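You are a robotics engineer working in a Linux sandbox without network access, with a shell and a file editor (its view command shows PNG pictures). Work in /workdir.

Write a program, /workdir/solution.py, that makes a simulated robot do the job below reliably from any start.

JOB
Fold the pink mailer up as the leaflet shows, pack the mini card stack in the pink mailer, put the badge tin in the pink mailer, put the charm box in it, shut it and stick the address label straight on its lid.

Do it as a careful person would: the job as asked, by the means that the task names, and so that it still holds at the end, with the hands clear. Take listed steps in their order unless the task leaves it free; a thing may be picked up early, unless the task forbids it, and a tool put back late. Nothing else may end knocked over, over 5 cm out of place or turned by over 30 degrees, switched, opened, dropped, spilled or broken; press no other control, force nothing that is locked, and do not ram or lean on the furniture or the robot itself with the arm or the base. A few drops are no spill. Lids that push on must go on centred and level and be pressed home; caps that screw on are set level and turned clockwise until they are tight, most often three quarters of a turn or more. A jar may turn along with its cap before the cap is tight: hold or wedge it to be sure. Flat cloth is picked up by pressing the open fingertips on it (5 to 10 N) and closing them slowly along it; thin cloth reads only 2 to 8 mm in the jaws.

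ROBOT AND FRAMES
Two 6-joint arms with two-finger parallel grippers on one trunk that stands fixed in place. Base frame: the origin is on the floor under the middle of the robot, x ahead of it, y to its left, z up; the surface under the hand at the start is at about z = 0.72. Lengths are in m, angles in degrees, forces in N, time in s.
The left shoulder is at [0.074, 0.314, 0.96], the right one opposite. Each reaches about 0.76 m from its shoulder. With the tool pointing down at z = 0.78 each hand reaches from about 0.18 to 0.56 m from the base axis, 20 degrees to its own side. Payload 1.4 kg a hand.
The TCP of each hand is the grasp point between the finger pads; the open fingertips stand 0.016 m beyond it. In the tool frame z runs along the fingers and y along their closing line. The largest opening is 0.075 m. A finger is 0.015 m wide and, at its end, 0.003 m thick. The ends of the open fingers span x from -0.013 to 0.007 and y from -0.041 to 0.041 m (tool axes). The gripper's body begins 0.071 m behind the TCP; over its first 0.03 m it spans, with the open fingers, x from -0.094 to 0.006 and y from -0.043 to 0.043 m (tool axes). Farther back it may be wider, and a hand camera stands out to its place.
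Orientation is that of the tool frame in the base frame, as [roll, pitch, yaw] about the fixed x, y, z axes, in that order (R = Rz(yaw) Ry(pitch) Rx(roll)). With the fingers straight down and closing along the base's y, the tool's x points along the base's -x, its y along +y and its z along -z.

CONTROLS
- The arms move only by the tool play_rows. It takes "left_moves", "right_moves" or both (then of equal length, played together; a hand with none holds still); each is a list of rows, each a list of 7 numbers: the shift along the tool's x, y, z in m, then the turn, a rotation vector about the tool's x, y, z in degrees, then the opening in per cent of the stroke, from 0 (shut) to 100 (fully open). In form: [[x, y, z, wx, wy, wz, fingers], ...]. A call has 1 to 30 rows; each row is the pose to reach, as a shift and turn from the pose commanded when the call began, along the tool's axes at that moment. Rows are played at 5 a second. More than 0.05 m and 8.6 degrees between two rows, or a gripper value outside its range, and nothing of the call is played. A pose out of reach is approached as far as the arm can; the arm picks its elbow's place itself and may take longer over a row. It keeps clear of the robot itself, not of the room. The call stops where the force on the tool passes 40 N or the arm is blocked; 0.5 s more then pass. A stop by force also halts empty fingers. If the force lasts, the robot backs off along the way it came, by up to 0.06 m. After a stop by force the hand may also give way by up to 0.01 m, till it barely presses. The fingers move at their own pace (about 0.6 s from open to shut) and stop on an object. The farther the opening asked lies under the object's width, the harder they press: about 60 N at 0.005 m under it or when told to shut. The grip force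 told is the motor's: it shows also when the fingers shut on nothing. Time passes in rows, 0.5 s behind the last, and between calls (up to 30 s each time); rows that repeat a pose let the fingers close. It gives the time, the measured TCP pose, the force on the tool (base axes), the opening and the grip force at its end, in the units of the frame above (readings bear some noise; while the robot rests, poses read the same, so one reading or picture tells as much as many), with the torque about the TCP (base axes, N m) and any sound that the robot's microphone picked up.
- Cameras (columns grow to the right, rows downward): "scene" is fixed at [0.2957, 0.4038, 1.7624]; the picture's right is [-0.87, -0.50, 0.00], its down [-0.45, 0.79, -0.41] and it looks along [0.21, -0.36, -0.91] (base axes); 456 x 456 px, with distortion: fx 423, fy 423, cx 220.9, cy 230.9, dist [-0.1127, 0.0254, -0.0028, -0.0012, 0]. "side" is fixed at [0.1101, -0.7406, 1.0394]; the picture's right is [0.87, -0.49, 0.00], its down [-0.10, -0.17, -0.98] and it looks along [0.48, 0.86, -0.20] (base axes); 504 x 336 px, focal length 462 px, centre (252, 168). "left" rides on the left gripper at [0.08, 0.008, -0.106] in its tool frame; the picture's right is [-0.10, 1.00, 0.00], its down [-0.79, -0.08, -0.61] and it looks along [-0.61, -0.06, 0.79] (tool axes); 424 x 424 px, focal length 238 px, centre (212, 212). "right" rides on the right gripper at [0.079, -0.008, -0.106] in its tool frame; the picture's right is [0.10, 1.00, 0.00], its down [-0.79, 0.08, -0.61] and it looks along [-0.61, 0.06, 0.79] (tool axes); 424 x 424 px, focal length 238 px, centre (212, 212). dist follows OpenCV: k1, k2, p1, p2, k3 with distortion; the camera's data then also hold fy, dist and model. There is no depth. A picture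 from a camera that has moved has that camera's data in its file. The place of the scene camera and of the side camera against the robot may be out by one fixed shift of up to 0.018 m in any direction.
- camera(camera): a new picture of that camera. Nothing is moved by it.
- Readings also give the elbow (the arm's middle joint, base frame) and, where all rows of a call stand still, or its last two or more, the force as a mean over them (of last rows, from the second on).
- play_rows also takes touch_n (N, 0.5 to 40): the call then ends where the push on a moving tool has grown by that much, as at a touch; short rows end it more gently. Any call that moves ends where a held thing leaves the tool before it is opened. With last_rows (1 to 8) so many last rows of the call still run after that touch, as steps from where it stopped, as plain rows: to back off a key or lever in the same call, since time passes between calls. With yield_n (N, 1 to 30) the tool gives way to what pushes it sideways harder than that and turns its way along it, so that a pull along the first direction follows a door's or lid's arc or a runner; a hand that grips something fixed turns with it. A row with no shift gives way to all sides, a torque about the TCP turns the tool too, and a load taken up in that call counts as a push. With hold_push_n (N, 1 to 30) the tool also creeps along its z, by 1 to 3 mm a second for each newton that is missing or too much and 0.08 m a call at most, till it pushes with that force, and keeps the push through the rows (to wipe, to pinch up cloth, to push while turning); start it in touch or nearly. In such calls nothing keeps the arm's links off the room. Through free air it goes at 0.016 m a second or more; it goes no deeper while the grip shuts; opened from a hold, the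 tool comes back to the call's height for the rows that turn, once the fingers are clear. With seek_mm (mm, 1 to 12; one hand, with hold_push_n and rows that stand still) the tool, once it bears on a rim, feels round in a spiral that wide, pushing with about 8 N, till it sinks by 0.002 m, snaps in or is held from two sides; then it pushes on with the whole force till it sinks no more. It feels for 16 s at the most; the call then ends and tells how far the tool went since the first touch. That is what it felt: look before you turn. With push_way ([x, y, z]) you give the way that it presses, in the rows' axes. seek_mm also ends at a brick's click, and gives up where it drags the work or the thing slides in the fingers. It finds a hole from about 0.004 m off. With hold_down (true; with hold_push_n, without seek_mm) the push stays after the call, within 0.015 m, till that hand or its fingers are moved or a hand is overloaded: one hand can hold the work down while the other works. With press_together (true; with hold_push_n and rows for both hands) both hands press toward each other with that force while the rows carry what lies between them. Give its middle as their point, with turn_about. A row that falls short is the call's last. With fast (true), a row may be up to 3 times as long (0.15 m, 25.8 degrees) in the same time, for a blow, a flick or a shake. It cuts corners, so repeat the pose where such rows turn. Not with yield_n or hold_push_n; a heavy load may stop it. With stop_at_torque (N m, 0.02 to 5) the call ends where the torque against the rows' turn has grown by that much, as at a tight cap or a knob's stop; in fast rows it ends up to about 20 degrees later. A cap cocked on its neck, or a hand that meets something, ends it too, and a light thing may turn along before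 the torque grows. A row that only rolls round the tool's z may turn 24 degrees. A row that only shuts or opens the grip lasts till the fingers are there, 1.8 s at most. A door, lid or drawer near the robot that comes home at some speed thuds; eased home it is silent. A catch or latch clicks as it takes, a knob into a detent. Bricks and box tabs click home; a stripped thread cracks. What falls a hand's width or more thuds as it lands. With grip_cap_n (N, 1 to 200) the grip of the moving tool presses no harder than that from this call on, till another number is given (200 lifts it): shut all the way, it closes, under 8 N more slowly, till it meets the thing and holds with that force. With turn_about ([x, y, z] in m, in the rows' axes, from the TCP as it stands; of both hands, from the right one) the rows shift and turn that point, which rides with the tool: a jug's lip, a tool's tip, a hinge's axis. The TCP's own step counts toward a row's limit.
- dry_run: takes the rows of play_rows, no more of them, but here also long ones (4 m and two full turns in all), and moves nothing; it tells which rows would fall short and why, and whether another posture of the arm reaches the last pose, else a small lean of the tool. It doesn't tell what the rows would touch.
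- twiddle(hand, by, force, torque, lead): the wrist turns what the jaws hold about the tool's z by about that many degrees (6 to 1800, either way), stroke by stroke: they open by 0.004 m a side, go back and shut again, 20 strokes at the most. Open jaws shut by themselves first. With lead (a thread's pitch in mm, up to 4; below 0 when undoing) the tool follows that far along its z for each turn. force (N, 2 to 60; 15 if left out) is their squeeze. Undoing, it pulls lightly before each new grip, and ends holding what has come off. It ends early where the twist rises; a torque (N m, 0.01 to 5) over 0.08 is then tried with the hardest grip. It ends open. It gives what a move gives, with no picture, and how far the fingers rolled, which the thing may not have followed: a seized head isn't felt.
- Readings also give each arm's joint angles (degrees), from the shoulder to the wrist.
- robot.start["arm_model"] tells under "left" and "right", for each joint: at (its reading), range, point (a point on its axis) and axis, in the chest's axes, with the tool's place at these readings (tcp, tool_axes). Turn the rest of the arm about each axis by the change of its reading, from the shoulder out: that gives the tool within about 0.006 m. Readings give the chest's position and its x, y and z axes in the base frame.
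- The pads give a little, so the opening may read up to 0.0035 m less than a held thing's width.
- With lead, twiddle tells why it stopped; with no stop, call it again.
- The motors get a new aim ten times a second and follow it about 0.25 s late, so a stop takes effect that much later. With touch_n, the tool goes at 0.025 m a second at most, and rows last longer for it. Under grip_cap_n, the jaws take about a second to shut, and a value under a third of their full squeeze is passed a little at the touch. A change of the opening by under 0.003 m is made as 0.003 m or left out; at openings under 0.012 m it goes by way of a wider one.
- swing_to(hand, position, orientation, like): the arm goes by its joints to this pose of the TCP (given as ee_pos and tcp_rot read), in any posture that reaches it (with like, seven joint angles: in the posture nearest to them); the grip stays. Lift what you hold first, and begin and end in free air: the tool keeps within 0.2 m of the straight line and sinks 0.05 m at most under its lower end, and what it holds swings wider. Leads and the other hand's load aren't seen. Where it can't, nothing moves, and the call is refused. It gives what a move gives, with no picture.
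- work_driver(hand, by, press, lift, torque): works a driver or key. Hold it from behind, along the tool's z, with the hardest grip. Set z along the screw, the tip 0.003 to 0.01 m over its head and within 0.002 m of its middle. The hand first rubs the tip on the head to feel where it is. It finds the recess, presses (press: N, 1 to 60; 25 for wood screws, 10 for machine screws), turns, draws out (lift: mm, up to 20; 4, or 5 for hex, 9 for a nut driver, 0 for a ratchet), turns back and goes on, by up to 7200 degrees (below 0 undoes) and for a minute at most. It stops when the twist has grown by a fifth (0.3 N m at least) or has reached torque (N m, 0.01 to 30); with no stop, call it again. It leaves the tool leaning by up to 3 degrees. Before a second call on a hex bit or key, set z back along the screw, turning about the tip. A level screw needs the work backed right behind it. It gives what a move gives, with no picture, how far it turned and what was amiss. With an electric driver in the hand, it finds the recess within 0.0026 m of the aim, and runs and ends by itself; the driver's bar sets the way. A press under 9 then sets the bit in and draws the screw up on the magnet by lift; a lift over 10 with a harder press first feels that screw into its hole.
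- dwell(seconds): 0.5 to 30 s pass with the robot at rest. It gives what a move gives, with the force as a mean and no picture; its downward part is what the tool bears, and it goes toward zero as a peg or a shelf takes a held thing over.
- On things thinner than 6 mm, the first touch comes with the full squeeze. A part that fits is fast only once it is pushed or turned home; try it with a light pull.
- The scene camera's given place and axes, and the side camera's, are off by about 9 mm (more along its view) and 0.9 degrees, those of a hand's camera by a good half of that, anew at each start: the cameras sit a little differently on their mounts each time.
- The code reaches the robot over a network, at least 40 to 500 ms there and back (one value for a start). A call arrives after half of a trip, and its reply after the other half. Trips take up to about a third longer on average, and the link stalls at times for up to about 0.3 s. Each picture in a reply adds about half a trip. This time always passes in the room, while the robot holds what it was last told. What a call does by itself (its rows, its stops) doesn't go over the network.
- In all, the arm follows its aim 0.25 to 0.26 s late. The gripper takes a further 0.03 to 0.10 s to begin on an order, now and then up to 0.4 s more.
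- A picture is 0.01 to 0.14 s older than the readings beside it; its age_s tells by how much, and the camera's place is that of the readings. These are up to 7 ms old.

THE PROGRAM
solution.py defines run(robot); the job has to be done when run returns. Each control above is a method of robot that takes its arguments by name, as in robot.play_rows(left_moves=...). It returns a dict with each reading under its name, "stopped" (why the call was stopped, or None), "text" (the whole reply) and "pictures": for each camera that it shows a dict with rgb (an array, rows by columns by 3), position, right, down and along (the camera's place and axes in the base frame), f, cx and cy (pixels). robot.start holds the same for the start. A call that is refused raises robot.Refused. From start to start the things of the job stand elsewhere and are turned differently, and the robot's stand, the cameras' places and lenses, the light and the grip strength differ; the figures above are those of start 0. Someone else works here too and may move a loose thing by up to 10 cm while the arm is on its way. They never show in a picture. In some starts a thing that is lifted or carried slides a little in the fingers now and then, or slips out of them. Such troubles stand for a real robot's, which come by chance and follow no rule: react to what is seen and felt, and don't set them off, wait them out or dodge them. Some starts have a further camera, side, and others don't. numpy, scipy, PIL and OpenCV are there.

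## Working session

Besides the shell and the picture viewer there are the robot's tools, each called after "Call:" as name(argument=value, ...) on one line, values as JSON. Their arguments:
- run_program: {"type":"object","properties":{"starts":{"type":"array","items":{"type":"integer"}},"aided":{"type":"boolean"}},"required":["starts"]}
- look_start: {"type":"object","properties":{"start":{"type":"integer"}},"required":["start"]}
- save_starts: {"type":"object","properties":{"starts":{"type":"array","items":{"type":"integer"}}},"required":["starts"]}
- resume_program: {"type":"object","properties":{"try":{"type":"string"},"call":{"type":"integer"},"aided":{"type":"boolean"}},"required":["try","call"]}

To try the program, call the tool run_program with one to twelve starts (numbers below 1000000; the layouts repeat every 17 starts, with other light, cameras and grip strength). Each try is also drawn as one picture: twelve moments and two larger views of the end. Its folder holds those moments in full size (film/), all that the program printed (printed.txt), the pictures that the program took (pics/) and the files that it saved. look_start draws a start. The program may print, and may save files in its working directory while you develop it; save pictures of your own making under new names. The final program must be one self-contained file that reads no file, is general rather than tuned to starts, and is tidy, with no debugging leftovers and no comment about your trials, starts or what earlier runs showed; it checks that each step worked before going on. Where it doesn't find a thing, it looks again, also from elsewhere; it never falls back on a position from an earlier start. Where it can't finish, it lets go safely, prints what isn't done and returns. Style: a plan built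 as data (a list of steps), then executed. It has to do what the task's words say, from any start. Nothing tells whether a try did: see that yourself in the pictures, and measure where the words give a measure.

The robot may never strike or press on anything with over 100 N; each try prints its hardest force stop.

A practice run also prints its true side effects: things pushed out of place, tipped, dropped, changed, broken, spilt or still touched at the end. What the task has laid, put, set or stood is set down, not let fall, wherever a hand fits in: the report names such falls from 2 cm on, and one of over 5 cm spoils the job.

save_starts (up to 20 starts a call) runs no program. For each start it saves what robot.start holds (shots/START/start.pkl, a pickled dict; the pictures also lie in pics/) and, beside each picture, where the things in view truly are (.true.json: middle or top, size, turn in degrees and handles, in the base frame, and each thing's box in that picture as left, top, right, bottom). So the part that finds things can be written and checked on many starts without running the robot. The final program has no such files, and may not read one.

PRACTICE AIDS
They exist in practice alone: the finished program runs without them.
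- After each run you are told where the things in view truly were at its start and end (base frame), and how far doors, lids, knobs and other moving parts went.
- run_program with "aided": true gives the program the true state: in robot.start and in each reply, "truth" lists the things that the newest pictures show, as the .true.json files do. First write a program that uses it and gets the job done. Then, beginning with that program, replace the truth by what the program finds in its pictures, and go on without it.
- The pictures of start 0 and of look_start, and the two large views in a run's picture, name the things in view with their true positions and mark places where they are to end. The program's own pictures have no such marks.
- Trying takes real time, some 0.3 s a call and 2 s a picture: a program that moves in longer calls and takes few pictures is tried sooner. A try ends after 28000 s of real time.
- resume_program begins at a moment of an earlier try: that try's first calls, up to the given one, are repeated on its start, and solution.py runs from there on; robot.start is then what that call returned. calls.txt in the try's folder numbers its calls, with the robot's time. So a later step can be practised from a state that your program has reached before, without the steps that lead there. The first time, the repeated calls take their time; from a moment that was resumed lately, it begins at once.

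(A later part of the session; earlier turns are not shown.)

```bash
cd /workdir && cat src/e_fold.py
```

```text
# ---------------------------------------------------------------- folding

def settled(angle, seconds=0.0):
    """The angle that a crease springs back to after it was held at this one."""
    return max(angle - 7, 0) * (0.68 - 0.18 * np.exp(-seconds / 11))


def chain(side, outer=0.0, bend=0.0):
    """Hinge angles of a side's outer wall, wall top and inner wall."""
    return {f"{SIDE[side]} outer wall": outer, f"{SIDE[side]} wall top": bend / 2, f"{SIDE[side]} inner wall": bend / 2}


def fingertip(finger=0, opening=0.0):
    """The end of one finger (+1 or -1 along the closing line) or of both, in the tool's frame."""
    return FINGERTIP + vec(0, finger * (opening / 2 + 1.5), 0)


def touching(attitudes, mailer, panel, spot, face=-1, finger=0, opening=0.0):
    """Poses in which a finger lies against a panel's outer (-1) or inner (+1) face with its tip at a spot.

    Also tells how far each tip stands off the face because the finger meets the panel's edge first.
    """
    frame = mailer.frames()[panel]
    poses = placed(attitudes, apply(frame, vec(*spot, 0)), fingertip(finger, opening))
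    centres, radii = gripper_balls(opening, 0)
    own = (BEHIND_TIP[:len(radii)] < 65) & (finger * centres[:, 1] >= 0)
    local = apply(inv(frame) @ poses, centres[own])
    off = np.where(beside(panel, local) < radii[own] / 2, radii[own] - face * local[..., 2], 0).max(-1)
    return shift(*np.outer(face * frame[:3, 2], off + CARD / 2)) @ poses, off


def skimming(attitudes, point, finger=0, opening=0.0):
    """Poses with a fingertip over this point and the finger's lowest part at its height."""
    poses = placed(attitudes, point, fingertip(finger, opening))
    centres, radii = gripper_balls(opening, 0)
    end = (BEHIND_TIP[:len(radii)] < 12) & (finger * centres[:, 1] >= 0)
    return shift(z=point[2] - (apply(poses, centres[end])[..., 2] - radii[end]).min(-1)) @ poses


def aside(mailer, side, poses):
    """A cost that keeps a hand's body on its own side of the mailer."""
    return -0.01 * side * apply(inv(mailer.pose) @ poses, vec(-30, 0, -130))[..., 1]


def pinning(mailer, side, spots, opening, force):
    """A stage in which the fingertips pin the card to the table at one of some spots, given in the mailer's frame."""
    if opening:
        fin, lean = grid(range(0, 360, 15), range(-50, 51, 10))
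        attitudes = attitude(fin, fin, lean)
    else:
        attitudes = ATTITUDES[-ATTITUDES[:, 2, 2] > cos(50)]
    attitudes = flat_pose(0, 0, heading_of(mailer.pose), 0) @ attitudes
    down = np.concatenate([skimming(attitudes, apply(mailer.pose, vec(*spot, CARD)), 0, opening) for spot in spots])
    lying = {name: frame for name, frame in mailer.frames().items() if frame[2, 2] > cos(4) and frame[2, 3] < TABLE + 12}
    tips = apply(down, [fingertip(finger, opening) for finger in (1, -1)])
    off = np.min([beside(name, apply(inv(frame), tips)) for name, frame in lying.items()], axis=0).max(1)
    cost = np.where(off > -8, np.inf, 3 * aside(mailer, side, down) + 8 * (1 + down[:, 2, 2]))
    return Stage(down, opening, mailer, tuple(lying), cost, wrench(-force * UP), ALONE)


def holding(cell, side, spots, work, force):
    """Where a hand can pin the mailer to the table, out of the way of the other hand's coming work."""
    pin = pinning(cell.mailer, side, spots, 0, force)
    stages = [pin, Stage(pin.poses @ shift(z=-60), 0, cell.mailer, other=ALONE)]
    stages += [pin._replace(mailer=stage.mailer, cost=0.0, other=(cell.arms[-side].solve(stage.poses)[0], stage.opening, stage.force))
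               for stage in work[::-1]]
    return cell.choose(side, stages)[0]


def following(cell, stages, planned):
    """Stages moved along with the mailer, which stood at `planned` when they were made."""
    motion = cell.mailer.pose @ inv(planned.pose)
    if np.linalg.norm(apply(motion, planned.pose[:3, 3]) - planned.pose[:3, 3]) > 20 or abs(heading_of(motion)) > 8:
        raise Trouble("the mailer has moved")
    return [stage._replace(poses=motion @ stage.poses, mailer=stage.mailer.folded({}, motion @ stage.mailer.pose)) for stage in stages]


def hold(cell, side, stage):
    """Come down on the mailer along the fingers and stay pressed on it."""
    cell.travel(side, stage.poses @ shift(z=-60), stage.opening)
    look(cell, side)
    down = following(cell, [stage], stage.mailer)[0].poses
    rows = cell.track(side, [Way(shift(z=8) @ down)], 12)
    rows += cell.track(side, [Way(down), Way(None, None, stage.force)], 4, rows)
    cell.play({side: rows})


def lift_off(cell, side, distance=60):
    """Take the push away and back off along the fingers."""
    cell.move(side, Way(None), Way(cell.arms[side].target @ shift(z=-distance)), pace=15)


def prepare(cell, side, stages, alike, spots, held=None, force=15.0):
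    """Plan one hand's work, let the other pin the base for its first `held` stages, and bring the first to its start."""
    planned = cell.mailer
    work = picks(stages, cell.thread(side, stages, alike))
    pin = holding(cell, -side, spots, work[:held], force)
    cell.park(side)
    hold(cell, -side, pin)
    cell.travel(side, following(cell, work, planned)[0].poses, work[0].opening)
    look(cell, side)
    return following(cell, work, planned)


def eased(cell, side, work, hinge, seconds):
    """Keep a panel at the end of its way for a while, then go back until it has sprung back as far as it will."""
    cell.wait(seconds)
    cell.trace("far", side, "scene")
    rest = settled(work[-1].mailer.angles[hinge], seconds + 3)
    return [stage for stage in work[-2::-1] if stage.mailer.angles[hinge] > rest - 10], rest


def gripping(frame, out, along, tilt, flip):
    """Poses that grip a panel with the fingertips at a spot, from its free edge, turned by `tilt` in its plane."""
    return frame @ shift(out, along) @ turn(2, tilt) @ turn(1, -90) @ turn(2, 90 * flip) @ shift(*-FINGERTIP)


def between(start, goal, share):
    """A pose on the table part of the way from one to another."""
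    return flat_pose(*(start + (goal - start) * share)[:2, 3], heading_of(start) + wrap(heading_of(goal) - heading_of(start)) * share)


def slide(cell, side, goal, force=6.0):
    """Press on the base with the open fingers and draw the mailer over the table."""
    mailer = cell.mailer
    down, cost = pinning(mailer, side, "base", [(x, side * y) for x in (0, 25) for y in (0, 30)], 70)
    states = [mailer.folded({}, between(mailer.pose, goal, share)) for share in np.linspace(0, 1, 4)]
    stages = [Stage(state.pose @ inv(mailer.pose) @ down, 70, state, ("base",), cost / 4) for state in states]
    stages = cell.choose(side, stages + [Stage(stages[i].poses @ shift(z=-40), 70, states[i]) for i in (0, -1)])
    hold(cell, side, stages[0]._replace(force=wrench(-force * UP)))
    cell.trace("down", side, "scene")
    cell.move(side, *[Way(stage.poses, None, wrench(-force * UP)) for stage in stages[1:4]], pace=10)
    cell.trace("slid", side, "scene")
    lift_off(cell, side)
    cell.mailer = states[-1]


def prying(mailer, panel, alongs, pin, rock=32):
    """Stages in which one finger pins the card behind a crease while the other grips the panel's edge and takes it up."""
    reach, start = PANELS[panel].outline[:, 0].max(), mailer.angles[panel]
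    hinge = mailer.folded({panel: 0}).frames()[panel]
    fin, along, nod = grid((90, -90), alongs, range(-40, 41, 10))
    behind = min(OPEN - reach - 1, 16)

    def stage(tilt, gripped=False, height=0.0, force=pin, share=1.0):
        angle = start + max(tilt, 0) * (1 + behind / reach) * gripped
        width = reach * cos(angle - tilt) + behind * cos(tilt) - 3 if gripped else OPEN
        pivot = hinge @ shift(-behind, along, CARD / 2 + height)
        poses = pivot @ turn(1, -tilt) @ shift(width / 2 + 3, 0, 6 * np.abs(sin(nod))) @ turn(0, nod) @ attitude(fin) @ shift(*-FINGERTIP)
        load = wrench(-force * UP, share * (pivot[:, :3, 3] - apply(poses, FINGERTIP)))
        return Stage(poses, reach * cos(start) - 7 if gripped else OPEN, mailer.folded({panel: angle}), (panel, PANELS[panel].parent),
                     np.abs(nod) / 30, load)

    return ([stage(-2, height=height, force=0) for height in (45, 18, 0)] + [stage(-2, share=0), stage(-2, True, share=0.6)]
            + [stage(tilt, True) for tilt in (rock / 2, rock)] + [stage(rock), stage(rock / 2, height=25, force=0)])


def level(cell, side, stage):
    """Press both open fingertips down; tells how the planned poses must be moved to lie as the fingers found the work."""
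    arm, correction = cell.arms[side], np.eye(4)
    ends = [fingertip(finger, stage.opening) for finger in (1, -1)]
    for _ in range(2):
        cell.move(side, Way(correction @ stage.poses, None, stage.force), pace=4)
        planned = apply(stage.poses, ends)
        rise = apply(arm.pose, ends)[:, 2] - planned[:, 2]
        line = planned[0] - planned[1]
        tilt = unit(np.cross(line, UP)) * atan(rise[0] - rise[1], np.linalg.norm(line))
        correction = shift(z=rise.mean()) @ about(planned.mean(0), pose_of(np.r_[0, 0, 0, tilt]))
        say("   level", rise)
    return correction


def pry(cell, side, panel, alongs, least, squeeze, pin, rock=32, pace=9, tries=4):
    """Pry a flat panel up, again and again, until it stays open by an angle."""
    variant = cell.best(side, prying(cell.mailer, panel, alongs, pin, rock))
    cell.travel(side, picks(prying(cell.mailer, panel, alongs, pin, rock), variant)[0].poses, OPEN)
    for attempt in range(tries + 1):
        cell.follow(side, picks(prying(cell.mailer, panel, alongs, pin, rock), variant)[1:2], pace=12)
        look(cell, side, [span(panel, 0, 35)] * (attempt > 0))
        if cell.mailer.angles[panel] >= least or attempt == tries:
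            break
        work = picks(prying(cell.mailer, panel, alongs, pin, rock), variant)
        cell.follow(side, work[2:3], pace=5)
        correction = level(cell, side, work[3])
        work = [stage._replace(poses=correction @ stage.poses) for stage in work]
        cell.follow(side, work[3:4], pace=5)
        cell.move(side, Way(None, work[4].opening, work[4].force), pace=9, grip_cap_n=squeeze)
        cell.trace("in %.0f" % work[4].opening, side)
        cell.follow(side, work[5:7], pace=pace, fast=pace > 9, rest=1)
        cell.trace("up", side, SIDE[side])
        cell.follow(side, work[7:8], pace=3, grip_cap_n=200)
        cell.follow(side, work[8:], pace=12)
    cell.follow(side, picks(prying(cell.mailer, panel, alongs, pin, rock), variant)[:1], pace=15)
    if cell.mailer.angles[panel] < least:
        raise Trouble(f"the {panel} does not come up")


def paging(mailer, side, top):
    """Stages that take the lid by a wing and turn it over like a page; the card may swivel in the fingers."""
    wall, wing = "back wall", f"{SIDE[side]} lid wing"
    tilt, bend, flip = grid(range(-50, 51, 10), range(0, 50, 8), (1, -1))
    start, ajar = mailer.angles[wall], mailer.angles[wing]

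    def stage(angle, opening=0.0):
        state = mailer.folded({wall: angle, "lid": 0})
        poses = gripping(state.frames()["lid"] @ PANELS[wing].hinge @ turn(1, -bend), 28, -side * 52, side * tilt, flip)
        return Stage(poses, opening, state, (wing, "lid"), (bend / 25) ** 2 + (tilt / 50) ** 2, other=ALONE)

    taken = stage(start, 24)
    entry = placed(taken.poses, mailer.point(wing, 60, -side * 56) + vec(0, 0, max(20 - ajar, 0) / 3))
    return ([taken._replace(poses=shift(z=30) @ entry, touches=()), taken._replace(poses=entry), taken]
            + [stage(angle) for angle in np.linspace(start, top, 13)])


def raise_back_wall(cell, side, top=126, seconds=28):
    wall = "back wall"
    work = prepare(cell, side, paging(cell.mailer, side, top), 3, [(x, -side * 55) for x in (-38, -26)], force=22)
    cell.follow(side, work[:3], pace=7)
    cell.trace("at", side, SIDE[side])
    cell.move(side, Way(None, 0), rest=1, grip_cap_n=200)
    cell.trace("grip", side, "scene")
    cell.follow(side, work[3:9], pace=14)
    cell.trace("turn", side, "scene")
    cell.follow(side, work[9:], pace=14)
    cell.trace("turn", side, "scene")
    back, rest = eased(cell, side, work, wall, seconds)
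    cell.follow(side, back, pace=14)
    cell.trace("back", side, "scene")
    cell.move(side, Way(None, 50), Way(cell.arms[side].target @ shift(z=-60)), pace=15)
    cell.mailer = cell.mailer.folded({wall: rest})
    lift_off(cell, -side)
    look(cell, -side, [span(wall, 50, 110), span("lid", -10, 40)])


def pushing(state, side, panel, spot, most=12, attitudes=ATTITUDES, opening=0.0):
    """A stage in which a fingertip pushes on a panel's outer face, or on its edge with the tip at `most` off the face."""
    poses, off = touching(flat_pose(0, 0, heading_of(state.pose), 0) @ attitudes, state, panel, spot, -1, side * (opening > 0), opening)
    return Stage(poses, opening, state, (), np.where(off > most, np.inf, 8 * (off / most) ** 2 + aside(state, side, poses)), other=ALONE)


def coming_up(mailer, stage, away):
    """Two stages that bring the fingers down beside where they begin to push."""
    return [Stage(shift(*away + vec(0, 0, height)) @ stage.poses, 0, mailer, other=ALONE) for height in (50, 0)]


def carrying_over(mailer, side, top):
    """Stages in which the shut fingers come against the front wall's raised edge and carry the wall over the base."""
    wall = "front wall"
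    push = [pushing(mailer.folded({wall: angle}), side, wall, (np.interp(angle, (25, 80), (54, 44)), -side * 55),
                    np.interp(angle, (30, 100), (26, 12))) for angle in np.linspace(mailer.angles[wall] + 8, top, 9)]
    return coming_up(mailer, push[0], -18 * mailer.pose[:3, 0]) + push


def rolling(mailer, side):
    """Stages that carry a side's inner wall up and over and then close both fingers on the double wall."""
    inner, outer = (f"{SIDE[side]} {name} wall" for name in ("inner", "outer"))
    bent, along = mailer.angles[inner] + mailer.angles[f"{SIDE[side]} wall top"], side * 20
    stages = [pushing(mailer.folded(chain(side, *angles)), side, inner, (out, along), most)
              for *angles, out, most in ((1, bent + 8, 50, 24), (6, 50, 38, 22), (24, 70, 30, 16), (45, 80, 28, 12), (70, 90, 27, 12))]
    nod, lean, twist = grid(range(0, 33, 4), range(-10, 31, 5), (-12, 0, 12))
    for bend, opening, least, most in ((95, 42, 5, 30), (120, 33, 0, 20), (150, 24, -5, 10), (180, 12, -5, 0)):
        across = (turn(1, -nod) @ turn(0, side * lean) @ attitude(180 + twist * (bend < 130)))[(lean >= least) & (lean <= most)]
        stage = pushing(mailer.folded(chain(side, 90, bend)), side, inner, (26, along), 20, across, opening)
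        stages.append(stage._replace(touches=(outer,)))
    return coming_up(mailer, stages[0], 18 * side * mailer.pose[:3, 1]) + stages


def roll_in(cell, side):
    work = prepare(cell, side, rolling(cell.mailer, side), 2, [(x, -side * y) for x in (-15, 10) for y in (30, 50)], force=20)
    cell.follow(side, work[:2], pace=9)
    cell.trace("in", side, SIDE[side])
    for i in range(2, len(work)):
        cell.follow(side, work[i:i + 1], pace=8)
        cell.trace("roll", side, "scene")
    cell.move(side, Way(None, 0), rest=5, grip_cap_n=25)
    cell.trace("pinch", side, SIDE[side])
    cell.mailer = work[-1].mailer
    cell.move(side, Way(None, 26), rest=1, grip_cap_n=200)
    cell.trace("open", side, SIDE[side])
    lift_off(cell, side)
    lift_off(cell, -side)
    look(cell, side)


def raise_front_wall(cell, side, top=150, seconds=6):
    wall = "front wall"
    work = prepare(cell, side, carrying_over(cell.mailer, side, top), 2, [(x, -side * y) for x in (15, 30) for y in (40, 60)], force=20)
    cell.follow(side, work[:2], pace=9)
    cell.trace("in", side, SIDE[side])
    cell.follow(side, work[2:6], pace=7)
    cell.trace("up", side, "scene")
    cell.follow(side, work[6:], pace=9)
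    back, rest = eased(cell, side, work, wall, seconds)
    cell.follow(side, back, pace=12)
    cell.mailer = cell.mailer.folded({wall: rest})
    lift_off(cell, side)
    lift_off(cell, -side)
    look(cell, -side, [span(wall, 50, 110)])


def fold_ear(cell, side, end, top=160, seconds=2):
    mailer, ear = cell.mailer, f"{SIDE[side]} {END[end]} ear"
    along, now = -side * end * 15, mailer.angles[ear]
    attitudes = flat_pose(0, 0, heading_of(mailer.pose), 0) @ ATTITUDES
    stages = [Stage(placed(attitudes, mailer.point(ear, out, along + up * np.sign(along), -depth)), 0, mailer, other=ALONE)
              for out, up, depth in ((44, 14, 28), (36, 0, 16))]
    stages += [pushing(mailer.folded({ear: angle}), side, ear, (34, along)) for angle in np.linspace(now + 10, top, 8)]
    work = prepare(cell, side, stages, 0, [(x, -side * 135) for x in (-20, 0)], force=22)
    cell.follow(side, work[:2], pace=9)
    cell.trace("in", side, SIDE[side])
    cell.follow(side, work[2:], pace=9)
    back, rest = eased(cell, side, work, ear, seconds)
    cell.follow(side, back, pace=12)
    cell.mailer = cell.mailer.folded({ear: rest})
    lift_off(cell, side)
    lift_off(cell, -side)
    look(cell, -side, [span(ear, 40, 120)])
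```

```bash
cd /workdir && cat src/d_see.py src/x_dev.py src/y1.py
```

```text
# ---------------------------------------------------------------- seeing the mailer

class Picture:
    """A picture, its camera's pose, and how pink each of its pixels is."""

    def __init__(self, data):
        self.rgb = np.asarray(data["rgb"], np.float32)
        self.focal, self.centre = vec(data["f"], data.get("fy", data["f"])), vec(data["cx"], data["cy"]) - 0.5
        self.distortion = np.zeros(5) if data.get("dist") is None else data["dist"]
        self.pose = self.given = camera_pose(data)
        red, green, blue = np.moveaxis(cv2.GaussianBlur(self.rgb, (0, 0), 0.6), -1, 0)
        magenta = np.sqrt(red * blue) - green
        clear = (magenta > 0.12 * green + 3) & (red > blue) & (red > 70)
        self.pink = magenta / (np.median(magenta[clear]) if clear.sum() > 200 else 35)
        dark = (red < 0.42 * np.percentile(red, 85)) & (self.pink < 0.4)
        self.hidden = cv2.dilate(cv2.morphologyEx(dark.astype(np.uint8), cv2.MORPH_OPEN, np.ones((6, 6))), np.ones((7, 7)))
        self.hidden[[0, 1, -2, -1]] = self.hidden[:, [0, 1, -2, -1]] = 1

    @property
    def eye(self):
        return self.pose[:3, 3]

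    def project(self, points):
        local = (points - self.eye) @ self.pose[:3, :3]
        x, y = np.moveaxis(np.clip(local[..., :2] / np.maximum(local[..., 2:], 1), -1.3, 1.3), -1, 0)
        k1, k2, p1, p2, k3 = self.distortion
        r = x * x + y * y
        radial = 1 + r * (k1 + r * (k2 + r * k3))
        return np.stack([x * radial + 2 * p1 * x * y + p2 * (r + 2 * x * x),
                         y * radial + 2 * p2 * x * y + p1 * (r + 2 * y * y)], -1) * self.focal + self.centre

    def at(self, image, pixels, order=1):
        return map_coordinates(image, np.moveaxis(pixels[..., ::-1], -1, 0), order=order, mode="nearest")

    def hide(self, centres, radii):
        """Mark the pixels that these balls cover."""
        depths = (centres - self.eye) @ self.pose[:3, 2]
        for pixel, radius, depth in zip(self.project(centres), radii, depths):
            if depth > 1.5 * radius + 20:
                cv2.circle(self.hidden, tuple(int(round(p)) for p in pixel), int(self.focal[0] * (radius + 2) / depth + 1), 1, -1)


def card_model():
    """Points along all panels' outlines with their outward directions, and the planes that bound each panel."""
    owners, points, outward, planes = [], [], [], np.tile(vec(0, 0, 0, -1), (len(PANELS), 10, 1))
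    for index, panel in enumerate(PANELS.values()):
        planes[index, :2] = (0, 0, 1, -CARD / 2), (0, 0, -1, -CARD / 2)
        for k, (a, b) in enumerate(zip(panel.outline, np.roll(panel.outline, -1, 0))):
            normal = np.r_[unit(b - a)[::-1] * (1, -1), 0]
            planes[index, 2 + k] = np.r_[normal, -normal[:2] @ a]
            count = int(np.linalg.norm(b - a) / 5)
            for share in (np.arange(count) + 0.5) / max(count, 1):
                owners.append(index), points.append(np.r_[a + (b - a) * share, 0]), outward.append(normal)
    return np.array(owners), np.array(points), np.array(outward), planes


OWNERS, OUTLINE, OUTWARD, PLANES = card_model()


def carried_by(hinge):
    """The panels that turn with a hinge."""
    names = [hinge]
    for name, panel in PANELS.items():
        names += [name] * (panel.parent in names)
    return names


CARRIED = {hinge: np.isin(list(PANELS), carried_by(hinge)) for hinge in PANELS}
Edges = namedtuple("Edges", "owners points outward pixels normals slopes")


def first_hits(frames, eye, points):
    """For the lines of sight through points: the panel met first (-1 for none), and whether on one of its faces."""
    planes = (PLANES @ inv(frames)).reshape(-1, 4).astype(np.float32)
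    rates = ((points - eye).astype(np.float32) @ planes[:, :3].T).reshape(-1, *PLANES.shape[:2])
    rates[np.abs(rates) < 1e-6] = 1e-6
    crossings = -(planes @ np.r_[eye, 1].astype(np.float32)).reshape(PLANES.shape[:2]) / rates
    entries, exits = np.where(rates < 0, crossings, 0), np.where(rates > 0, crossings, np.inf).min(-1)
    depths = entries.max(-1)
    depths[depths >= exits] = np.inf
    panels, rays = depths.argmin(1), np.arange(len(points))
    met = np.isfinite(depths[rays, panels])
    return np.where(met, panels, -1), met & (entries[rays, panels].argmax(-1) < 2)


def visible_edges(picture, mailer, among=slice(None)):
    """The points at which a pink face should border on something else in a picture."""
    frames = np.array(list(mailer.frames().values()))
    owners, own = OWNERS[among], frames[OWNERS[among]]
    points = own[:, :3, 3] + np.einsum("nij,nj->ni", own[:, :3, :3], OUTLINE[among])
    outward = np.einsum("nij,nj->ni", own[:, :3, :3], OUTWARD[among])
    points += own[:, :3, 2] * CARD / 2 * np.sign(((picture.eye - points) * own[:, :3, 2]).sum(1))[:, None]
    pixels = picture.project(points)
    rates = np.stack([picture.project(points + step) - pixels for step in np.eye(3)], -1)
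    along = np.einsum("nij,nj->ni", rates, np.cross(own[:, :3, 2], outward))
    normals = unit(along[:, ::-1] * (1, -1) + 1e-9)
    slopes = np.einsum("ni,nij->nj", normals, rates)
    scale = (slopes * outward).sum(1, keepdims=True)
    edges = Edges(owners, points, outward, pixels, normals * np.sign(scale), slopes * np.sign(scale))
    keep = np.flatnonzero((picture.at(picture.hidden, pixels, 0) == 0) & (np.abs(scale[:, 0]) > 0.15) & (np.linalg.norm(along, axis=1) > 0.15))
    step = outward[keep] / np.abs(scale[keep])
    keep = keep[(seen := ~first_hits(frames, picture.eye, points[keep] + 2.4 * step)[1])]
    inside, face = first_hits(frames, picture.eye, points[keep] - 2 * step[seen])
    return Edges(*[field[keep[face & (inside == owners[keep])]] for field in edges])


def edge_offsets(picture, edges, reach):
    """How far outward of each expected edge the pink ends in the picture, and how clearly."""
    steps = np.arange(-reach - 2, reach + 2.1, 0.5)
    pixels = edges.pixels[:, None] + steps[:, None] * edges.normals[:, None]
    pink = picture.at(picture.pink, pixels)
    capped = np.clip(pink, 0, 0.8) / 0.8
    clearness = (capped[:, :-8] + capped[:, 1:-7] + capped[:, 2:-6]) / 3 - np.minimum(capped[:, 6:-2], capped[:, 8:])
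    fall = pink[:, 2:-6] - pink[:, 6:-2]
    rating = np.clip(clearness, 0, 1) * np.clip(fall, 0, 1.5) * np.exp(-(steps[4:-4] / reach) ** 2) * (picture.at(picture.hidden, pixels[:, 4:-4], 0) == 0)
    rows, best = np.arange(len(pink)), np.clip(rating.argmax(1), 1, len(steps) - 10)
    before, peak, after = (fall[rows, best + k] for k in (-1, 0, 1))
    offsets = steps[4 + best] + np.clip(0.25 * (after - before) / np.maximum(2 * peak - before - after, 1e-3), -0.75, 0.75)
    return offsets, np.clip(clearness[rows, best], 0, 1) * (rating[rows, best] > 0.03)


def agreement(picture, mailer, among=slice(None), reach=2.5):
    """For each edge point that should be in view, how well the picture bears it out (0 to 1)."""
    offsets, clearness = edge_offsets(picture, visible_edges(picture, mailer, among), reach)
    return np.clip(clearness / 0.6, 0, 1) / (1 + (offsets / (0.7 * reach)) ** 4)


def search(picture, mailer, distance, angle):
    """The mailer moved over the table, by up to this distance and angle, to where its outline suits the picture best."""
    pink = np.where(picture.hidden, 0.5, np.clip(picture.pink * 2 - 0.5, 0, 1)).astype(np.float32)
    frames = np.array(list(mailer.frames().values()))
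    points = frames[OWNERS, :3, 3] + np.einsum("nij,nj->ni", frames[OWNERS, :3, :3], OUTLINE)
    outward = np.einsum("nij,nj->ni", frames[OWNERS, :3, :3], OUTWARD)
    rim = np.flatnonzero(first_hits(frames, picture.eye, points + 10 * outward)[0] < 0)
    rim = rim[::len(rim) // 120 + 1]
    pairs = apply(inv(mailer.pose), np.concatenate([points[rim] - 9 * outward[rim], points[rim] + 9 * outward[rim]]))
    pose, scale = mailer.pose, picture.focal[0] / np.linalg.norm(picture.eye - mailer.pose[:3, 3])
    for step in (14, 6, 2.5):
        x, y, heading = grid(*[np.arange(-(n := np.ceil(most / size)), n + 1) * size
                               for most, size in ((distance, step), (distance, step), (angle, step / 3))])
        poses = shift(x, y) @ about(pose[:3, 3], turn(2, heading)) @ pose
        blurred = cv2.GaussianBlur(pink, (0, 0), 0.5 * step * scale)
        ratings = [picture.at(blurred, picture.project(apply(part, pairs)), 0) @ np.repeat([1, -1], len(rim))
                   for part in np.array_split(poses, len(poses) // 2000 + 1)]
        pose, distance, angle = poses[np.concatenate(ratings).argmax()], step, step / 2
    return mailer.folded({}, pose)


def fit(picture, mailer, spread, hinges, reaches=(10, 7, 5, 4, 3, 3), start=None):
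    """The mailer adjusted to a picture's edges, and the information that these hold on its pose and the named hinges.

    `spread` tells how unsure its pose is (shifts and turns in its own frame), `hinges` how unsure each angle.
    """
    weights, state = np.r_[spread, list(hinges.values())] ** -2.0, start or mailer
    for reach in reaches:
        edges, frames = visible_edges(picture, state), state.frames()
        offsets, clearness = edge_offsets(picture, edges, reach)
        turning = [np.radians(np.cross(edges.points - frame[:3, 3], edges.slopes) @ frame[:3, :3])
                   for frame in [state.pose] + [frames[name] for name in hinges]]
        rates = np.column_stack([edges.slopes @ state.pose[:3, :3], turning[0]]
                                + [-rate[:, 1] * CARRIED[name][edges.owners] for name, rate in zip(hinges, turning[1:])])
        known = np.r_[six_of(inv(mailer.pose) @ state.pose), [state.angles[name] - mailer.angles[name] for name in hinges]]
        change = np.zeros(len(weights))
        for tolerance in np.linspace(reach, max(reach / 4, 0.8), 5):
            trust = 0.4 * clearness ** 2 / (1 + ((offsets - rates @ change) / tolerance) ** 2) ** 2
            information = rates.T @ (trust[:, None] * rates)
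            change = np.linalg.solve(information + np.diag(weights), rates.T @ (trust * offsets) - weights * known)
        state = state.folded({name: state.angles[name] + step for name, step in zip(hinges, change[6:])}, state.pose @ pose_of(change[:6]))
    return state, information


# ---------------------------------------------------------------- calibrating

ARM_SPREAD = np.repeat(vec(2, 2, 10, 1, 6, 0.6), 3)
SCENE_SPREAD = np.repeat(vec(14, 1.0), 3)
HAND_JITTER = np.repeat(vec(0.7, 0.2), 3)
SEEN_FINGERTIPS = vec((4.7, -39.2, 14.8), (4.7, 39.2, 14.8))
LINE_OF_SIGHT = unit(vec(-0.3, 0, 1))
Sighting = namedtuple("Sighting", "side picture joints mailer weight")


def photograph(cell, side=None):
    """A picture of one hand's camera or of the scene camera, with the camera's calibrated pose and the arms marked."""
    name = SIDE.get(side, "scene")
    for _ in range(4 if side else 0):
        before = cell.arms[side].reading
        cell.wait(0.5)
        if np.abs(cell.arms[side].reading - before).max() < 1:
            break
    picture = Picture(cell.call("camera", camera=name)["pictures"][name])
    picture.pose = cell.arms[side].pose @ cell.arms[side].true_lens() if side else picture.given @ pose_of(cell.scene_error)
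    for other in set(SIDE) - {side}:
        arm = cell.arms[other]
        links = arm.true_links(arm.joints)
        picture.hide(*arm.balls(links, arm.width))
        for a, b in zip(links[1:3], links[2:4]):
            picture.hide(np.linspace(a[:3, 3], b[:3, 3], 10), np.full(10, 35))
    return picture


def viewing(cell, side, point, distances, attitudes, cost=0.0):
    """The best of the poses in which a hand's camera sees a point from one of these distances, clear of the fingers."""
    lens = cell.arms[side].lens[:3, 3]
    poses = np.concatenate([placed(attitudes, point, lens + distance * LINE_OF_SIGHT) for distance in distances])
    cost = (cost + np.zeros((len(distances), len(attitudes))) + np.arange(len(distances))[:, None]).ravel()
    return cell.choose(side, [Stage(poses, OPEN, cell.mailer, (), cost), Stage(shift(z=-35) @ poses, OPEN, cell.mailer)])[0].poses


def fingertip_pixels(pictures, arm):
    """Where the open fingers end in a hand's pictures; they are what stays dark in all of them."""
    light = np.percentile([picture.rgb.max(2) for picture in pictures], 75, axis=0).astype(np.float32)
    found = []
    for u, v in pictures[0].project(apply(pictures[0].pose @ inv(arm.lens), SEEN_FINGERTIPS)).astype(int) - 45:
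        window = cv2.resize(light[v:v + 100, u:u + 90], None, fx=4, fy=4)
        labels = cv2.connectedComponents((window < (np.percentile(window, 2) + np.median(window[:200])) / 2).astype(np.uint8))[1]
        rows, columns = np.nonzero(labels == np.bincount(labels[-1], minlength=2)[1:].argmax() + 1)
        if not len(rows) or rows.min() == 0:
            raise Trouble(f"the {arm.name} hand's fingertips are not seen")
        found.append((u + (columns[rows < rows.min() + 5].mean() + 0.5) / 4 - 0.5, v + rows.min() / 4 - 0.5))
    return np.array(found)


def sight(cell, side):
    """How the flat mailer lies before a camera, and how much that finding counts; None if it is not made out."""
    picture = photograph(cell, side)
    mailer, information = fit(picture, cell.mailer, (40, 40, 20, 4, 4, 8), {}, (16, 12, 9, 6, 4, 3, 2, 2), search(picture, cell.mailer, 42, 9))
    borne_out = agreement(picture, mailer)
    if borne_out.sum() < 35 or borne_out.mean() < 0.7:
        return None
    doubt = inv(information + 1e-4 * np.eye(6))
    if side:
        tool = inv(mailer.pose) @ cell.arms[side].pose
        lever = np.transpose([six_of(tool @ pose_of(step) @ inv(tool)) for step in np.diag(HAND_JITTER)])
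        doubt += lever @ lever.T
    return Sighting(side, picture, side and cell.arms[side].joints, inv(picture.pose) @ mailer.pose, inv(np.linalg.cholesky(doubt)))


def explain(cell, sightings, fingertips):
    """Adjust the arms, the cameras and the mailer's place to all sightings; tells how badly each is then met."""
    def misfits(values):
        cell.arms[LEFT].errors, cell.arms[RIGHT].errors, cell.scene_error, place = np.split(values, (18, 36, 42))
        cell.mailer = Mailer(flat_pose(*place))
        cameras = {None: iter([s.picture.given @ pose_of(cell.scene_error) for s in sightings if not s.side])}
        for side in {s.side for s in sightings} - {None}:
            arm = cell.arms[side]
            cameras[side] = iter(arm.true_links(np.array([s.joints for s in sightings if s.side == side]))[-1] @ arm.true_lens())
        parts = [s.weight @ six_of(inv(next(cameras[s.side]) @ s.mailer) @ cell.mailer.pose) for s in sightings]
        for side, (picture, pixels) in fingertips.items():
            seen = picture.project(apply(picture.pose @ inv(cell.arms[side].true_lens()), SEEN_FINGERTIPS))
            parts.append((seen - pixels).ravel() / 0.5)
        return np.concatenate(parts + [values[:42] / np.r_[ARM_SPREAD, ARM_SPREAD, SCENE_SPREAD]])

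    start = np.r_[cell.arms[LEFT].errors, cell.arms[RIGHT].errors, cell.scene_error, cell.mailer.pose[:2, 3], heading_of(cell.mailer.pose)]
    best = least_squares(misfits, start, loss="soft_l1", f_scale=2.5, x_scale="jac", max_nfev=8).x
    return np.linalg.norm(misfits(best)[:6 * len(sightings)].reshape(-1, 6), axis=1)


def varied_views(cell, side, count):
    """Poses for looking at the flat mailer whose joint angles differ as much as they can."""
    attitudes = ATTITUDES[-ATTITUDES[:, 2, 2] > cos(50)]
    lens = cell.arms[side].lens[:3, 3]
    poses = np.concatenate([placed(attitudes, apply(cell.mailer.pose, vec(x, side * y, 0)), lens + 250 * LINE_OF_SIGHT)
                            for x, y in ((-40, 0), (0, 90), (60, 0), (110, 40))])
    joints, cost = cell.rate(side, Stage(poses, OPEN, cell.mailer))
    good = np.flatnonzero(cost + cell.rate(side, Stage(shift(z=-45) @ poses, OPEN, cell.mailer))[1] < 1)
    if len(good) < count:
        raise Trouble(f"the {SIDE[side]} hand cannot get a view of the mailer")
    chosen = [good[np.linalg.norm(joints[good] - np.median(joints[good], axis=0), axis=1).argmin()]]
    while len(chosen) < count:
        chosen.append(good[np.linalg.norm((joints[good, None] - joints[chosen]) * (1, 1, 1, 1, 1, 0.6), axis=2).min(1).argmax()])
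    return poses[chosen[:1] + sorted(chosen[1:], key=lambda i: joints[i, 5])]


def calibrate(cell):
    """Find the flat mailer and, by looking at it from many sides, the errors of the arms and of the cameras."""
    for side in SIDE:
        cell.park(side)
    cell.mailer = search(photograph(cell), Mailer(flat_pose(360, -90, 0)), 240, 54)
    sightings, fingertips = [sight(cell, None)], {}
    if sightings[0] is None:
        raise Trouble("the flat mailer is not seen")
    for side in SIDE:
        for pose in varied_views(cell, side, 7):
            cell.travel(side, pose, OPEN)
            sightings += filter(None, [sight(cell, side)])
            misfits = explain(cell, sightings, fingertips)
        pictures = [s.picture for s in sightings if s.side == side]
        if len(pictures) < 5:
            raise Trouble(f"the {SIDE[side]} camera has too few good views of the mailer")
        fingertips[side] = pictures[0], fingertip_pixels(pictures, cell.arms[side])
        cell.park(side)
    misfits = explain(cell, sightings + list(filter(None, [sight(cell, None)])), fingertips)
    say("   misfits", misfits)
    if np.sort(misfits)[-2] > 6 or misfits[[0, -1]].max() > 6:
        raise Trouble("the pictures of the mailer do not agree")


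# ---------------------------------------------------------------- following the mailer

def swept(picture, mailer, paths):
    """Of several ways in which the mailer may be folded, the one that the picture bears out best."""
    return mailer.folded(max(paths, key=lambda angles: (agreement(picture, mailer.folded(angles), reach=3) - 0.4).sum()))


def span(hinge, low, high):
    """Angles of a hinge between two bounds, in steps that suit the length of what it carries."""
    step = 2 if hinge in ("back wall", "lid") or "outer" in hinge else 3.5
    return [{hinge: angle} for angle in np.arange(low, high + 1, step)]


def follow_mailer(picture, mailer, choices, moved, height):
    """The mailer as a picture shows it, how well it does, and how unsure the pose and the angles then are."""
    hinges = {name: 0.7 + angle / 25 for name, angle in list(mailer.angles.items())[1:] if angle > 2}
    hinges.update({name: 12 for paths in choices for name in paths[0]})
    spread = np.r_[moved, moved, height, height / 3, height / 3, moved / 2]
    state = search(picture, mailer, moved, moved / 3) if moved > 10 else mailer
    state = fit(picture, state, spread, hinges, (10, 7, 5))[0]
    for paths in choices:
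        state = swept(picture, state, paths + [{}])
    guess = mailer.folded({name: state.angles[name] for paths in choices for name in paths[0]})
    state, information = fit(picture, guess, spread, hinges, (5, 4, 3, 3), state)
    doubts = np.sqrt(np.diag(inv(information + np.diag(np.r_[spread, list(hinges.values())] ** -2.0))))
    return state, agreement(picture, state), dict(zip(hinges, doubts[6:]), pose=np.linalg.norm(doubts[[0, 1, 5]]))


def look(cell, side=None, choices=(), moved=14.0):
    """Bring the model of the mailer up to date with a new picture; tells how unsure its pose and angles remain.

    `choices` are lists of ways in which parts of it may be folded. If it is not where it was, it is looked for.
    """
    picture = photograph(cell, side)
    for reach in (moved, 130):
        guess = cell.mailer if reach == moved else search(photograph(cell), cell.mailer, reach, 36)
        state, borne_out, doubts = follow_mailer(picture, guess, choices, max(moved, 14 * (reach != moved)), 3.0 if side else 0.7)
        cell.looked(picture, state, borne_out, doubts)
        if borne_out.sum() > 25 and borne_out.mean() > 0.6:
            cell.mailer = state
            return doubts
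    raise Trouble("the mailer is not made out")
# ---- development only
import os, pickle, sys, time
np.set_printoptions(precision=1, suppress=True, linewidth=200)
OUT=open('out.txt','w')
def say(*a): print(*a,file=OUT); OUT.flush()
START=int(os.getcwd().split('start')[-1]) if 'start' in os.getcwd() else 0
CAL={6:{LEFT:[.2,.3,.3,2.9,-.1,1.8,17.6,2.9,-5,-.3,-.9,-.1],RIGHT:[-.9,.2,0,.9,-2,-2.8,3.9,2.9,-3.4,.1,-.8,-.2]}}
short=lambda n:''.join(w[0] for w in n.split())
LONG={short(n):n for n in PANELS}
def ang(**a): return {LONG[k]:v for k,v in a.items()}
KEEP=None
class Dev(Cell):
    n=0; t=0; G=np.eye(4); step=None
    def __init__(s,robot):
        s.mock=type(robot).__name__=='Sim'; s.truth={}
        if s.mock: globals().update(JOINT_SAG=np.zeros(6),JOINT_PLAY=np.zeros(6))
        if robot.start['time_s']>1 and not s.mock:
            import glob
            for f in sorted(glob.glob(f'/workdir/runs/*_start{START}/ck_*.pkl'),reverse=True):
                d=pickle.load(open(f,'rb'))
                if abs(d['t']-robot.start['time_s'])<.01: break
            else: raise SystemExit('no checkpoint')
            blank=pickle.load(open(f'/workdir/shots/{START%17}/start.pkl','rb')); Cell.__init__(s,type('R',(),{'start':blank})); s.robot=robot
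            arms=d.pop('arms'); m=d.pop('mailer'); s.blocks={k:Block(*v) for k,v in d.pop('blocks').items()}; s.__dict__.update(d); s.mailer=Mailer(*m); say('resumed',f,s.step)
            for k in SIDE: s.arms[k].__dict__.update(arms[k])
        else: Cell.__init__(s,robot)
        s.note(robot.start)
    def checkpoint(s,step):
        s.step=step
        if s.mock: return
        s.wait(.5); d={k:v for k,v in s.__dict__.items() if k not in('robot',)}
        d.update(arms={k:a.__dict__ for k,a in s.arms.items()},mailer=(s.mailer.pose,s.mailer.angles),blocks={k:(b.pose,b.size) for k,b in s.blocks.items()})
        pickle.dump(d,open(f'ck_{s.n:04d}.pkl','wb')); say(f'CHECKPOINT #{s.n} t{s.t:.0f} {step}')
    def looked(s,p,m,a,doubts):
        t=s.true_mailer(); d=six_of(inv(t.pose)@m.pose)
        say(f'   look #{s.n} {len(a)} {a.mean() if len(a) else 0:.2f} d{d} moved{six_of(inv(s.mailer.pose)@m.pose)[[0,1,5]]} ±{doubts["pose"]:.1f} '+' '.join(f"{short(n)}={m.angles[n]:.0f}±{v:.0f}({t.angles[n]:.0f})" for n,v in doubts.items() if n!='pose' and(v>1.5 or abs(m.angles[n]-t.angles[n])>2 or abs(m.angles[n]-s.mailer.angles[n])>2)))
        im=p.rgb.copy(); im[p.hidden>0]=im[p.hidden>0]*.8+(0,0,30); im=cv2.resize(im.astype('uint8'),None,fx=1.5,fy=1.5,interpolation=cv2.INTER_CUBIC)[...,::-1].copy()
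        e=visible_edges(p,m); o,c=edge_offsets(p,e,3)
        for q,oo,cc in zip(e.pixels,o,c): cv2.circle(im,tuple(int(v) for v in ((q+.5)*1.5-.5)*8),9,(0,160,0) if cc>.4 and abs(oo)<1.5 else (0,255,255) if cc>.4 else (0,0,255),-1,cv2.LINE_AA,3)
        cv2.imwrite(f'look_{s.n:04d}.jpg',im); pickle.dump(dict(rgb=p.rgb.astype('uint8'),hidden=np.packbits(p.hidden>0),pose=p.pose,focal=p.focal,centre=p.centre,distortion=p.distortion,guess=(s.mailer.pose,s.mailer.angles),found=(m.pose,m.angles),true=(t.pose,t.angles)),open(f'look_{s.n:04d}.pkl','wb'))
    def note(s,r):
        s.fresh=set()
        for t in r.get('truth') or []: n=t['name'].replace('pink mailer ',''); s.truth[n]=t; s.fresh.add(n)
        s.t=r.get('time_s',s.t)
    def call(s,c,**k):
        r=Cell.call(s,c,**k); s.n+=1; s.note(r)
        if TEXT: say('TEXT',s.n,[k for k in r if not k.startswith(('left_','right_'))],[l for l in r['text'].split('\n') if not l.startswith(('left_','right_','chest','time_s'))])
        if r.get('sound'): say('   SOUND #%d'%s.n,r['sound'])
        if r.get('stopped') or any('out of reach' in k for k in r): say('   STOP #%d'%s.n,r.get('stopped'),[r[k] for k in r if 'out of reach' in k])
        return r
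    def true_mailer(s):
        m=s.truth['pink mailer']; return Mailer(s.G@flat_pose(1000*m['centre'][0],1000*m['centre'][1],m['yaw']+90),{n:t['now'] for n,t in s.truth.items() if n in PANELS})
    def cheat(s,*cams):
        for c in cams: s.call('camera',camera=c)
        s.mailer=s.true_mailer()
        l=s.truth.get('address label')
        if l and 'feeder' not in s.blocks: s.blocks['feeder']=Block(flat_pose(1000*l['centre'][0],1000*l['centre'][1],l['yaw']+90)@shift(32,0,38),(144,118,76))
    def show(s,tag,side=None,cam=None,pt=FINGERTIP):
        if cam: s.call('camera',camera=cam)
        m=s.truth['pink mailer']; o=f'#{s.n} t{s.t:.0f} {tag}'
        if side:
            a=s.arms[side]; B=inv(s.mailer.pose); o+=f' tip{apply(B@a.pose,pt)} err{apply(B@a.pose,pt)-apply(B@a.target,pt)} F{B[:3,:3]@a.load} w{a.width:.1f} lag {np.linalg.norm(six_of(inv(a.reading)@a.command).reshape(2,3),axis=1).round()}'
        say(o,'|',np.array(m['centre'])*1000,round(m['yaw']+90,1),m['tilt'],' '.join(f"{short(n)}{'' if n in s.fresh else '~'}={t['now']:.{0 if abs(t['now'])>9 else 1}f}" for n,t in s.truth.items() if 'now' in t and abs(t['now'])>.45))
    def best(s,side,stages): return s.planned(Cell.best,side,stages)
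    def thread(s,side,stages,alike=0): return s.planned(Cell.thread,side,stages,alike)
    def route(s,side,goal,opening):
        t=time.time(); r=Cell.route(s,side,goal,opening)
        if VERBOSE and time.time()-t>1.5: say(f'   route {SIDE[side]} {time.time()-t:.1f}s',len(r))
        return r
    def planned(s,f,side,stages,*a):
        t=time.time()
        try: r=f(s,side,stages,*a)
        except Trouble:
            say('   NO WAY',SIDE[side])
            for j,st in enumerate(stages):
                q,room=s.arms[side].solve(st.poses); k=(room>1)&np.isfinite(st.cost)
                if not k.any(): say('    ',j,'unreachable',room.max().round(1)); continue
                M=s.margins(side,q[k],pick(st,k)); w=np.min(list(M.values()),0); i=w.argmax(); say('    ',j,'reach',k.sum(),'free',(w>-12).sum(),{n:round(v[i]) for n,v in M.items() if v[i]<0})
            raise
        if VERBOSE:
            w={}; rooms=[]; A=[]
            for j,st in enumerate(picks(stages,r)):
                q,room=s.arms[side].solve(st.poses); rooms.append(room)
                for n,v in s.margins(side,q,st).items():
                    if v<w.get(n,(-1,))[0]: w[n]=(round(float(v)),j)
                R=(inv(flat_pose(0,0,heading_of(s.mailer.pose)))@st.poses)[:3,:3] if s.mailer else st.poses; tw,ln=atan(R[1,2],R[0,2]),np.degrees(np.arccos(np.clip(-R[2,2],-1,1))); U=inv(attitude(0,tw,ln))[:3,:3]@R
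                a=f'{wrap(-atan(U[1,0],U[0,0])):.0f}/{tw:.0f}/{ln:.0f}'
                if VERBOSE>2: say('     ',j,q.round(0),room.round(0),a)
                if not A or A[-1]!=a: A.append(a)
            say(f'   {f.__name__} {SIDE[side]} {time.time()-t:.1f}s room {min(rooms):.0f} effort {s.effort:.0f}',w,' '.join(A if VERBOSE>1 else A[:1]+A[1:][-1:]))
        return r
    def observe(s,tag='',*a,**k):
        if not s.mock: s.call('camera',camera='scene')
        guess=s.mailer; true=s.true_mailer()
        s.mailer=Mailer(true.pose,{**(guess.angles if guess else {}),**{n:a for n,a in true.angles.items() if n in s.fresh}}); s.show(tag)
    def trace(s,tag,side=None,cam=None,pt=FINGERTIP):
        if VERBOSE: s.show(tag,side,None if s.mock else cam,pt)
    def begin(s):
        if s.step: return
        s.cheat()
        if s.mock and not CALIBRATE: s.park(LEFT); s.park(RIGHT); return
        calibrate(s); s.G=s.mailer.pose@inv(s.true_mailer().pose)
        for b in s.blocks.values(): b.pose=s.G@b.pose
        say('L',s.arms[LEFT].errors,'\nR',s.arms[RIGHT].errors,'\nG',six_of(inv(s.true_mailer().pose)@s.G@s.true_mailer().pose)); s.checkpoint('calibrated')
real_look=look
def look(c,side=None,choices=(),moved=14.0):
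    if c.mock and not CALIBRATE: c.cheat(); return {}
    try: d=real_look(c,side,choices,moved)
    except Trouble:
        if not RESCUE: raise
        say('   LOOK FAILED'); d={}
    if RESCUE:
        t=c.true_mailer(); e=six_of(inv(t.pose)@c.mailer.pose); bad={n:a for n,a in t.angles.items() if n in c.fresh and abs(a-c.mailer.angles[n])>8}
        if bad: say('   RESCUE',{short(n):(round(c.mailer.angles[n]),a) for n,a in bad.items()}); c.mailer=c.mailer.folded(bad)
        if np.abs(e).max()>7: say('   RESCUE',e); c.mailer=c.mailer.folded({},t.pose)
    return d
def steps(c,*todo):
    names=[' '.join([t[0].__name__]+[str(a) for a in t[1:3]]) for t in todo]
    for n,t in list(zip(names,todo))[names.index(c.step)+1 if c.step in names else 0:]:
        say('>>',n); t[0](c,*t[1:]); c.show('done'); c.checkpoint(n)
RESCUE=1; VERBOSE=1; TEXT=0; CALIBRATE=0
def run(robot):
    import traceback
    c=Dev(robot)
    try: main(c)
    except Exception: say(''.join(traceback.format_exc().splitlines(True)[-7:]))
def main(c):
    c.begin()
    if c.mock and not c.step: c.robot.set(**SET); c.wait(.5); c.cheat()
    todo=[(pry,RIGHT,'front wall',(-50,-25,25,50),17,13,20,35,9,6),(pry,LEFT,'left lid wing',(-58,),17,7,13,34),(raise_back_wall,LEFT),(raise_front_wall,RIGHT),(fold_ear,RIGHT,FRONT),(fold_ear,RIGHT,BACK),(fold_ear,LEFT,FRONT),(fold_ear,LEFT,BACK),
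      (pry,LEFT,'left inner wall',(-25,0,25),17,7,14,34),(roll_in,LEFT),(pry,RIGHT,'right inner wall',(-25,0,25),17,7,14,34),(roll_in,RIGHT)]
    steps(c,*todo[FROM:TO])
FROM=0;TO=99;SET={}
```

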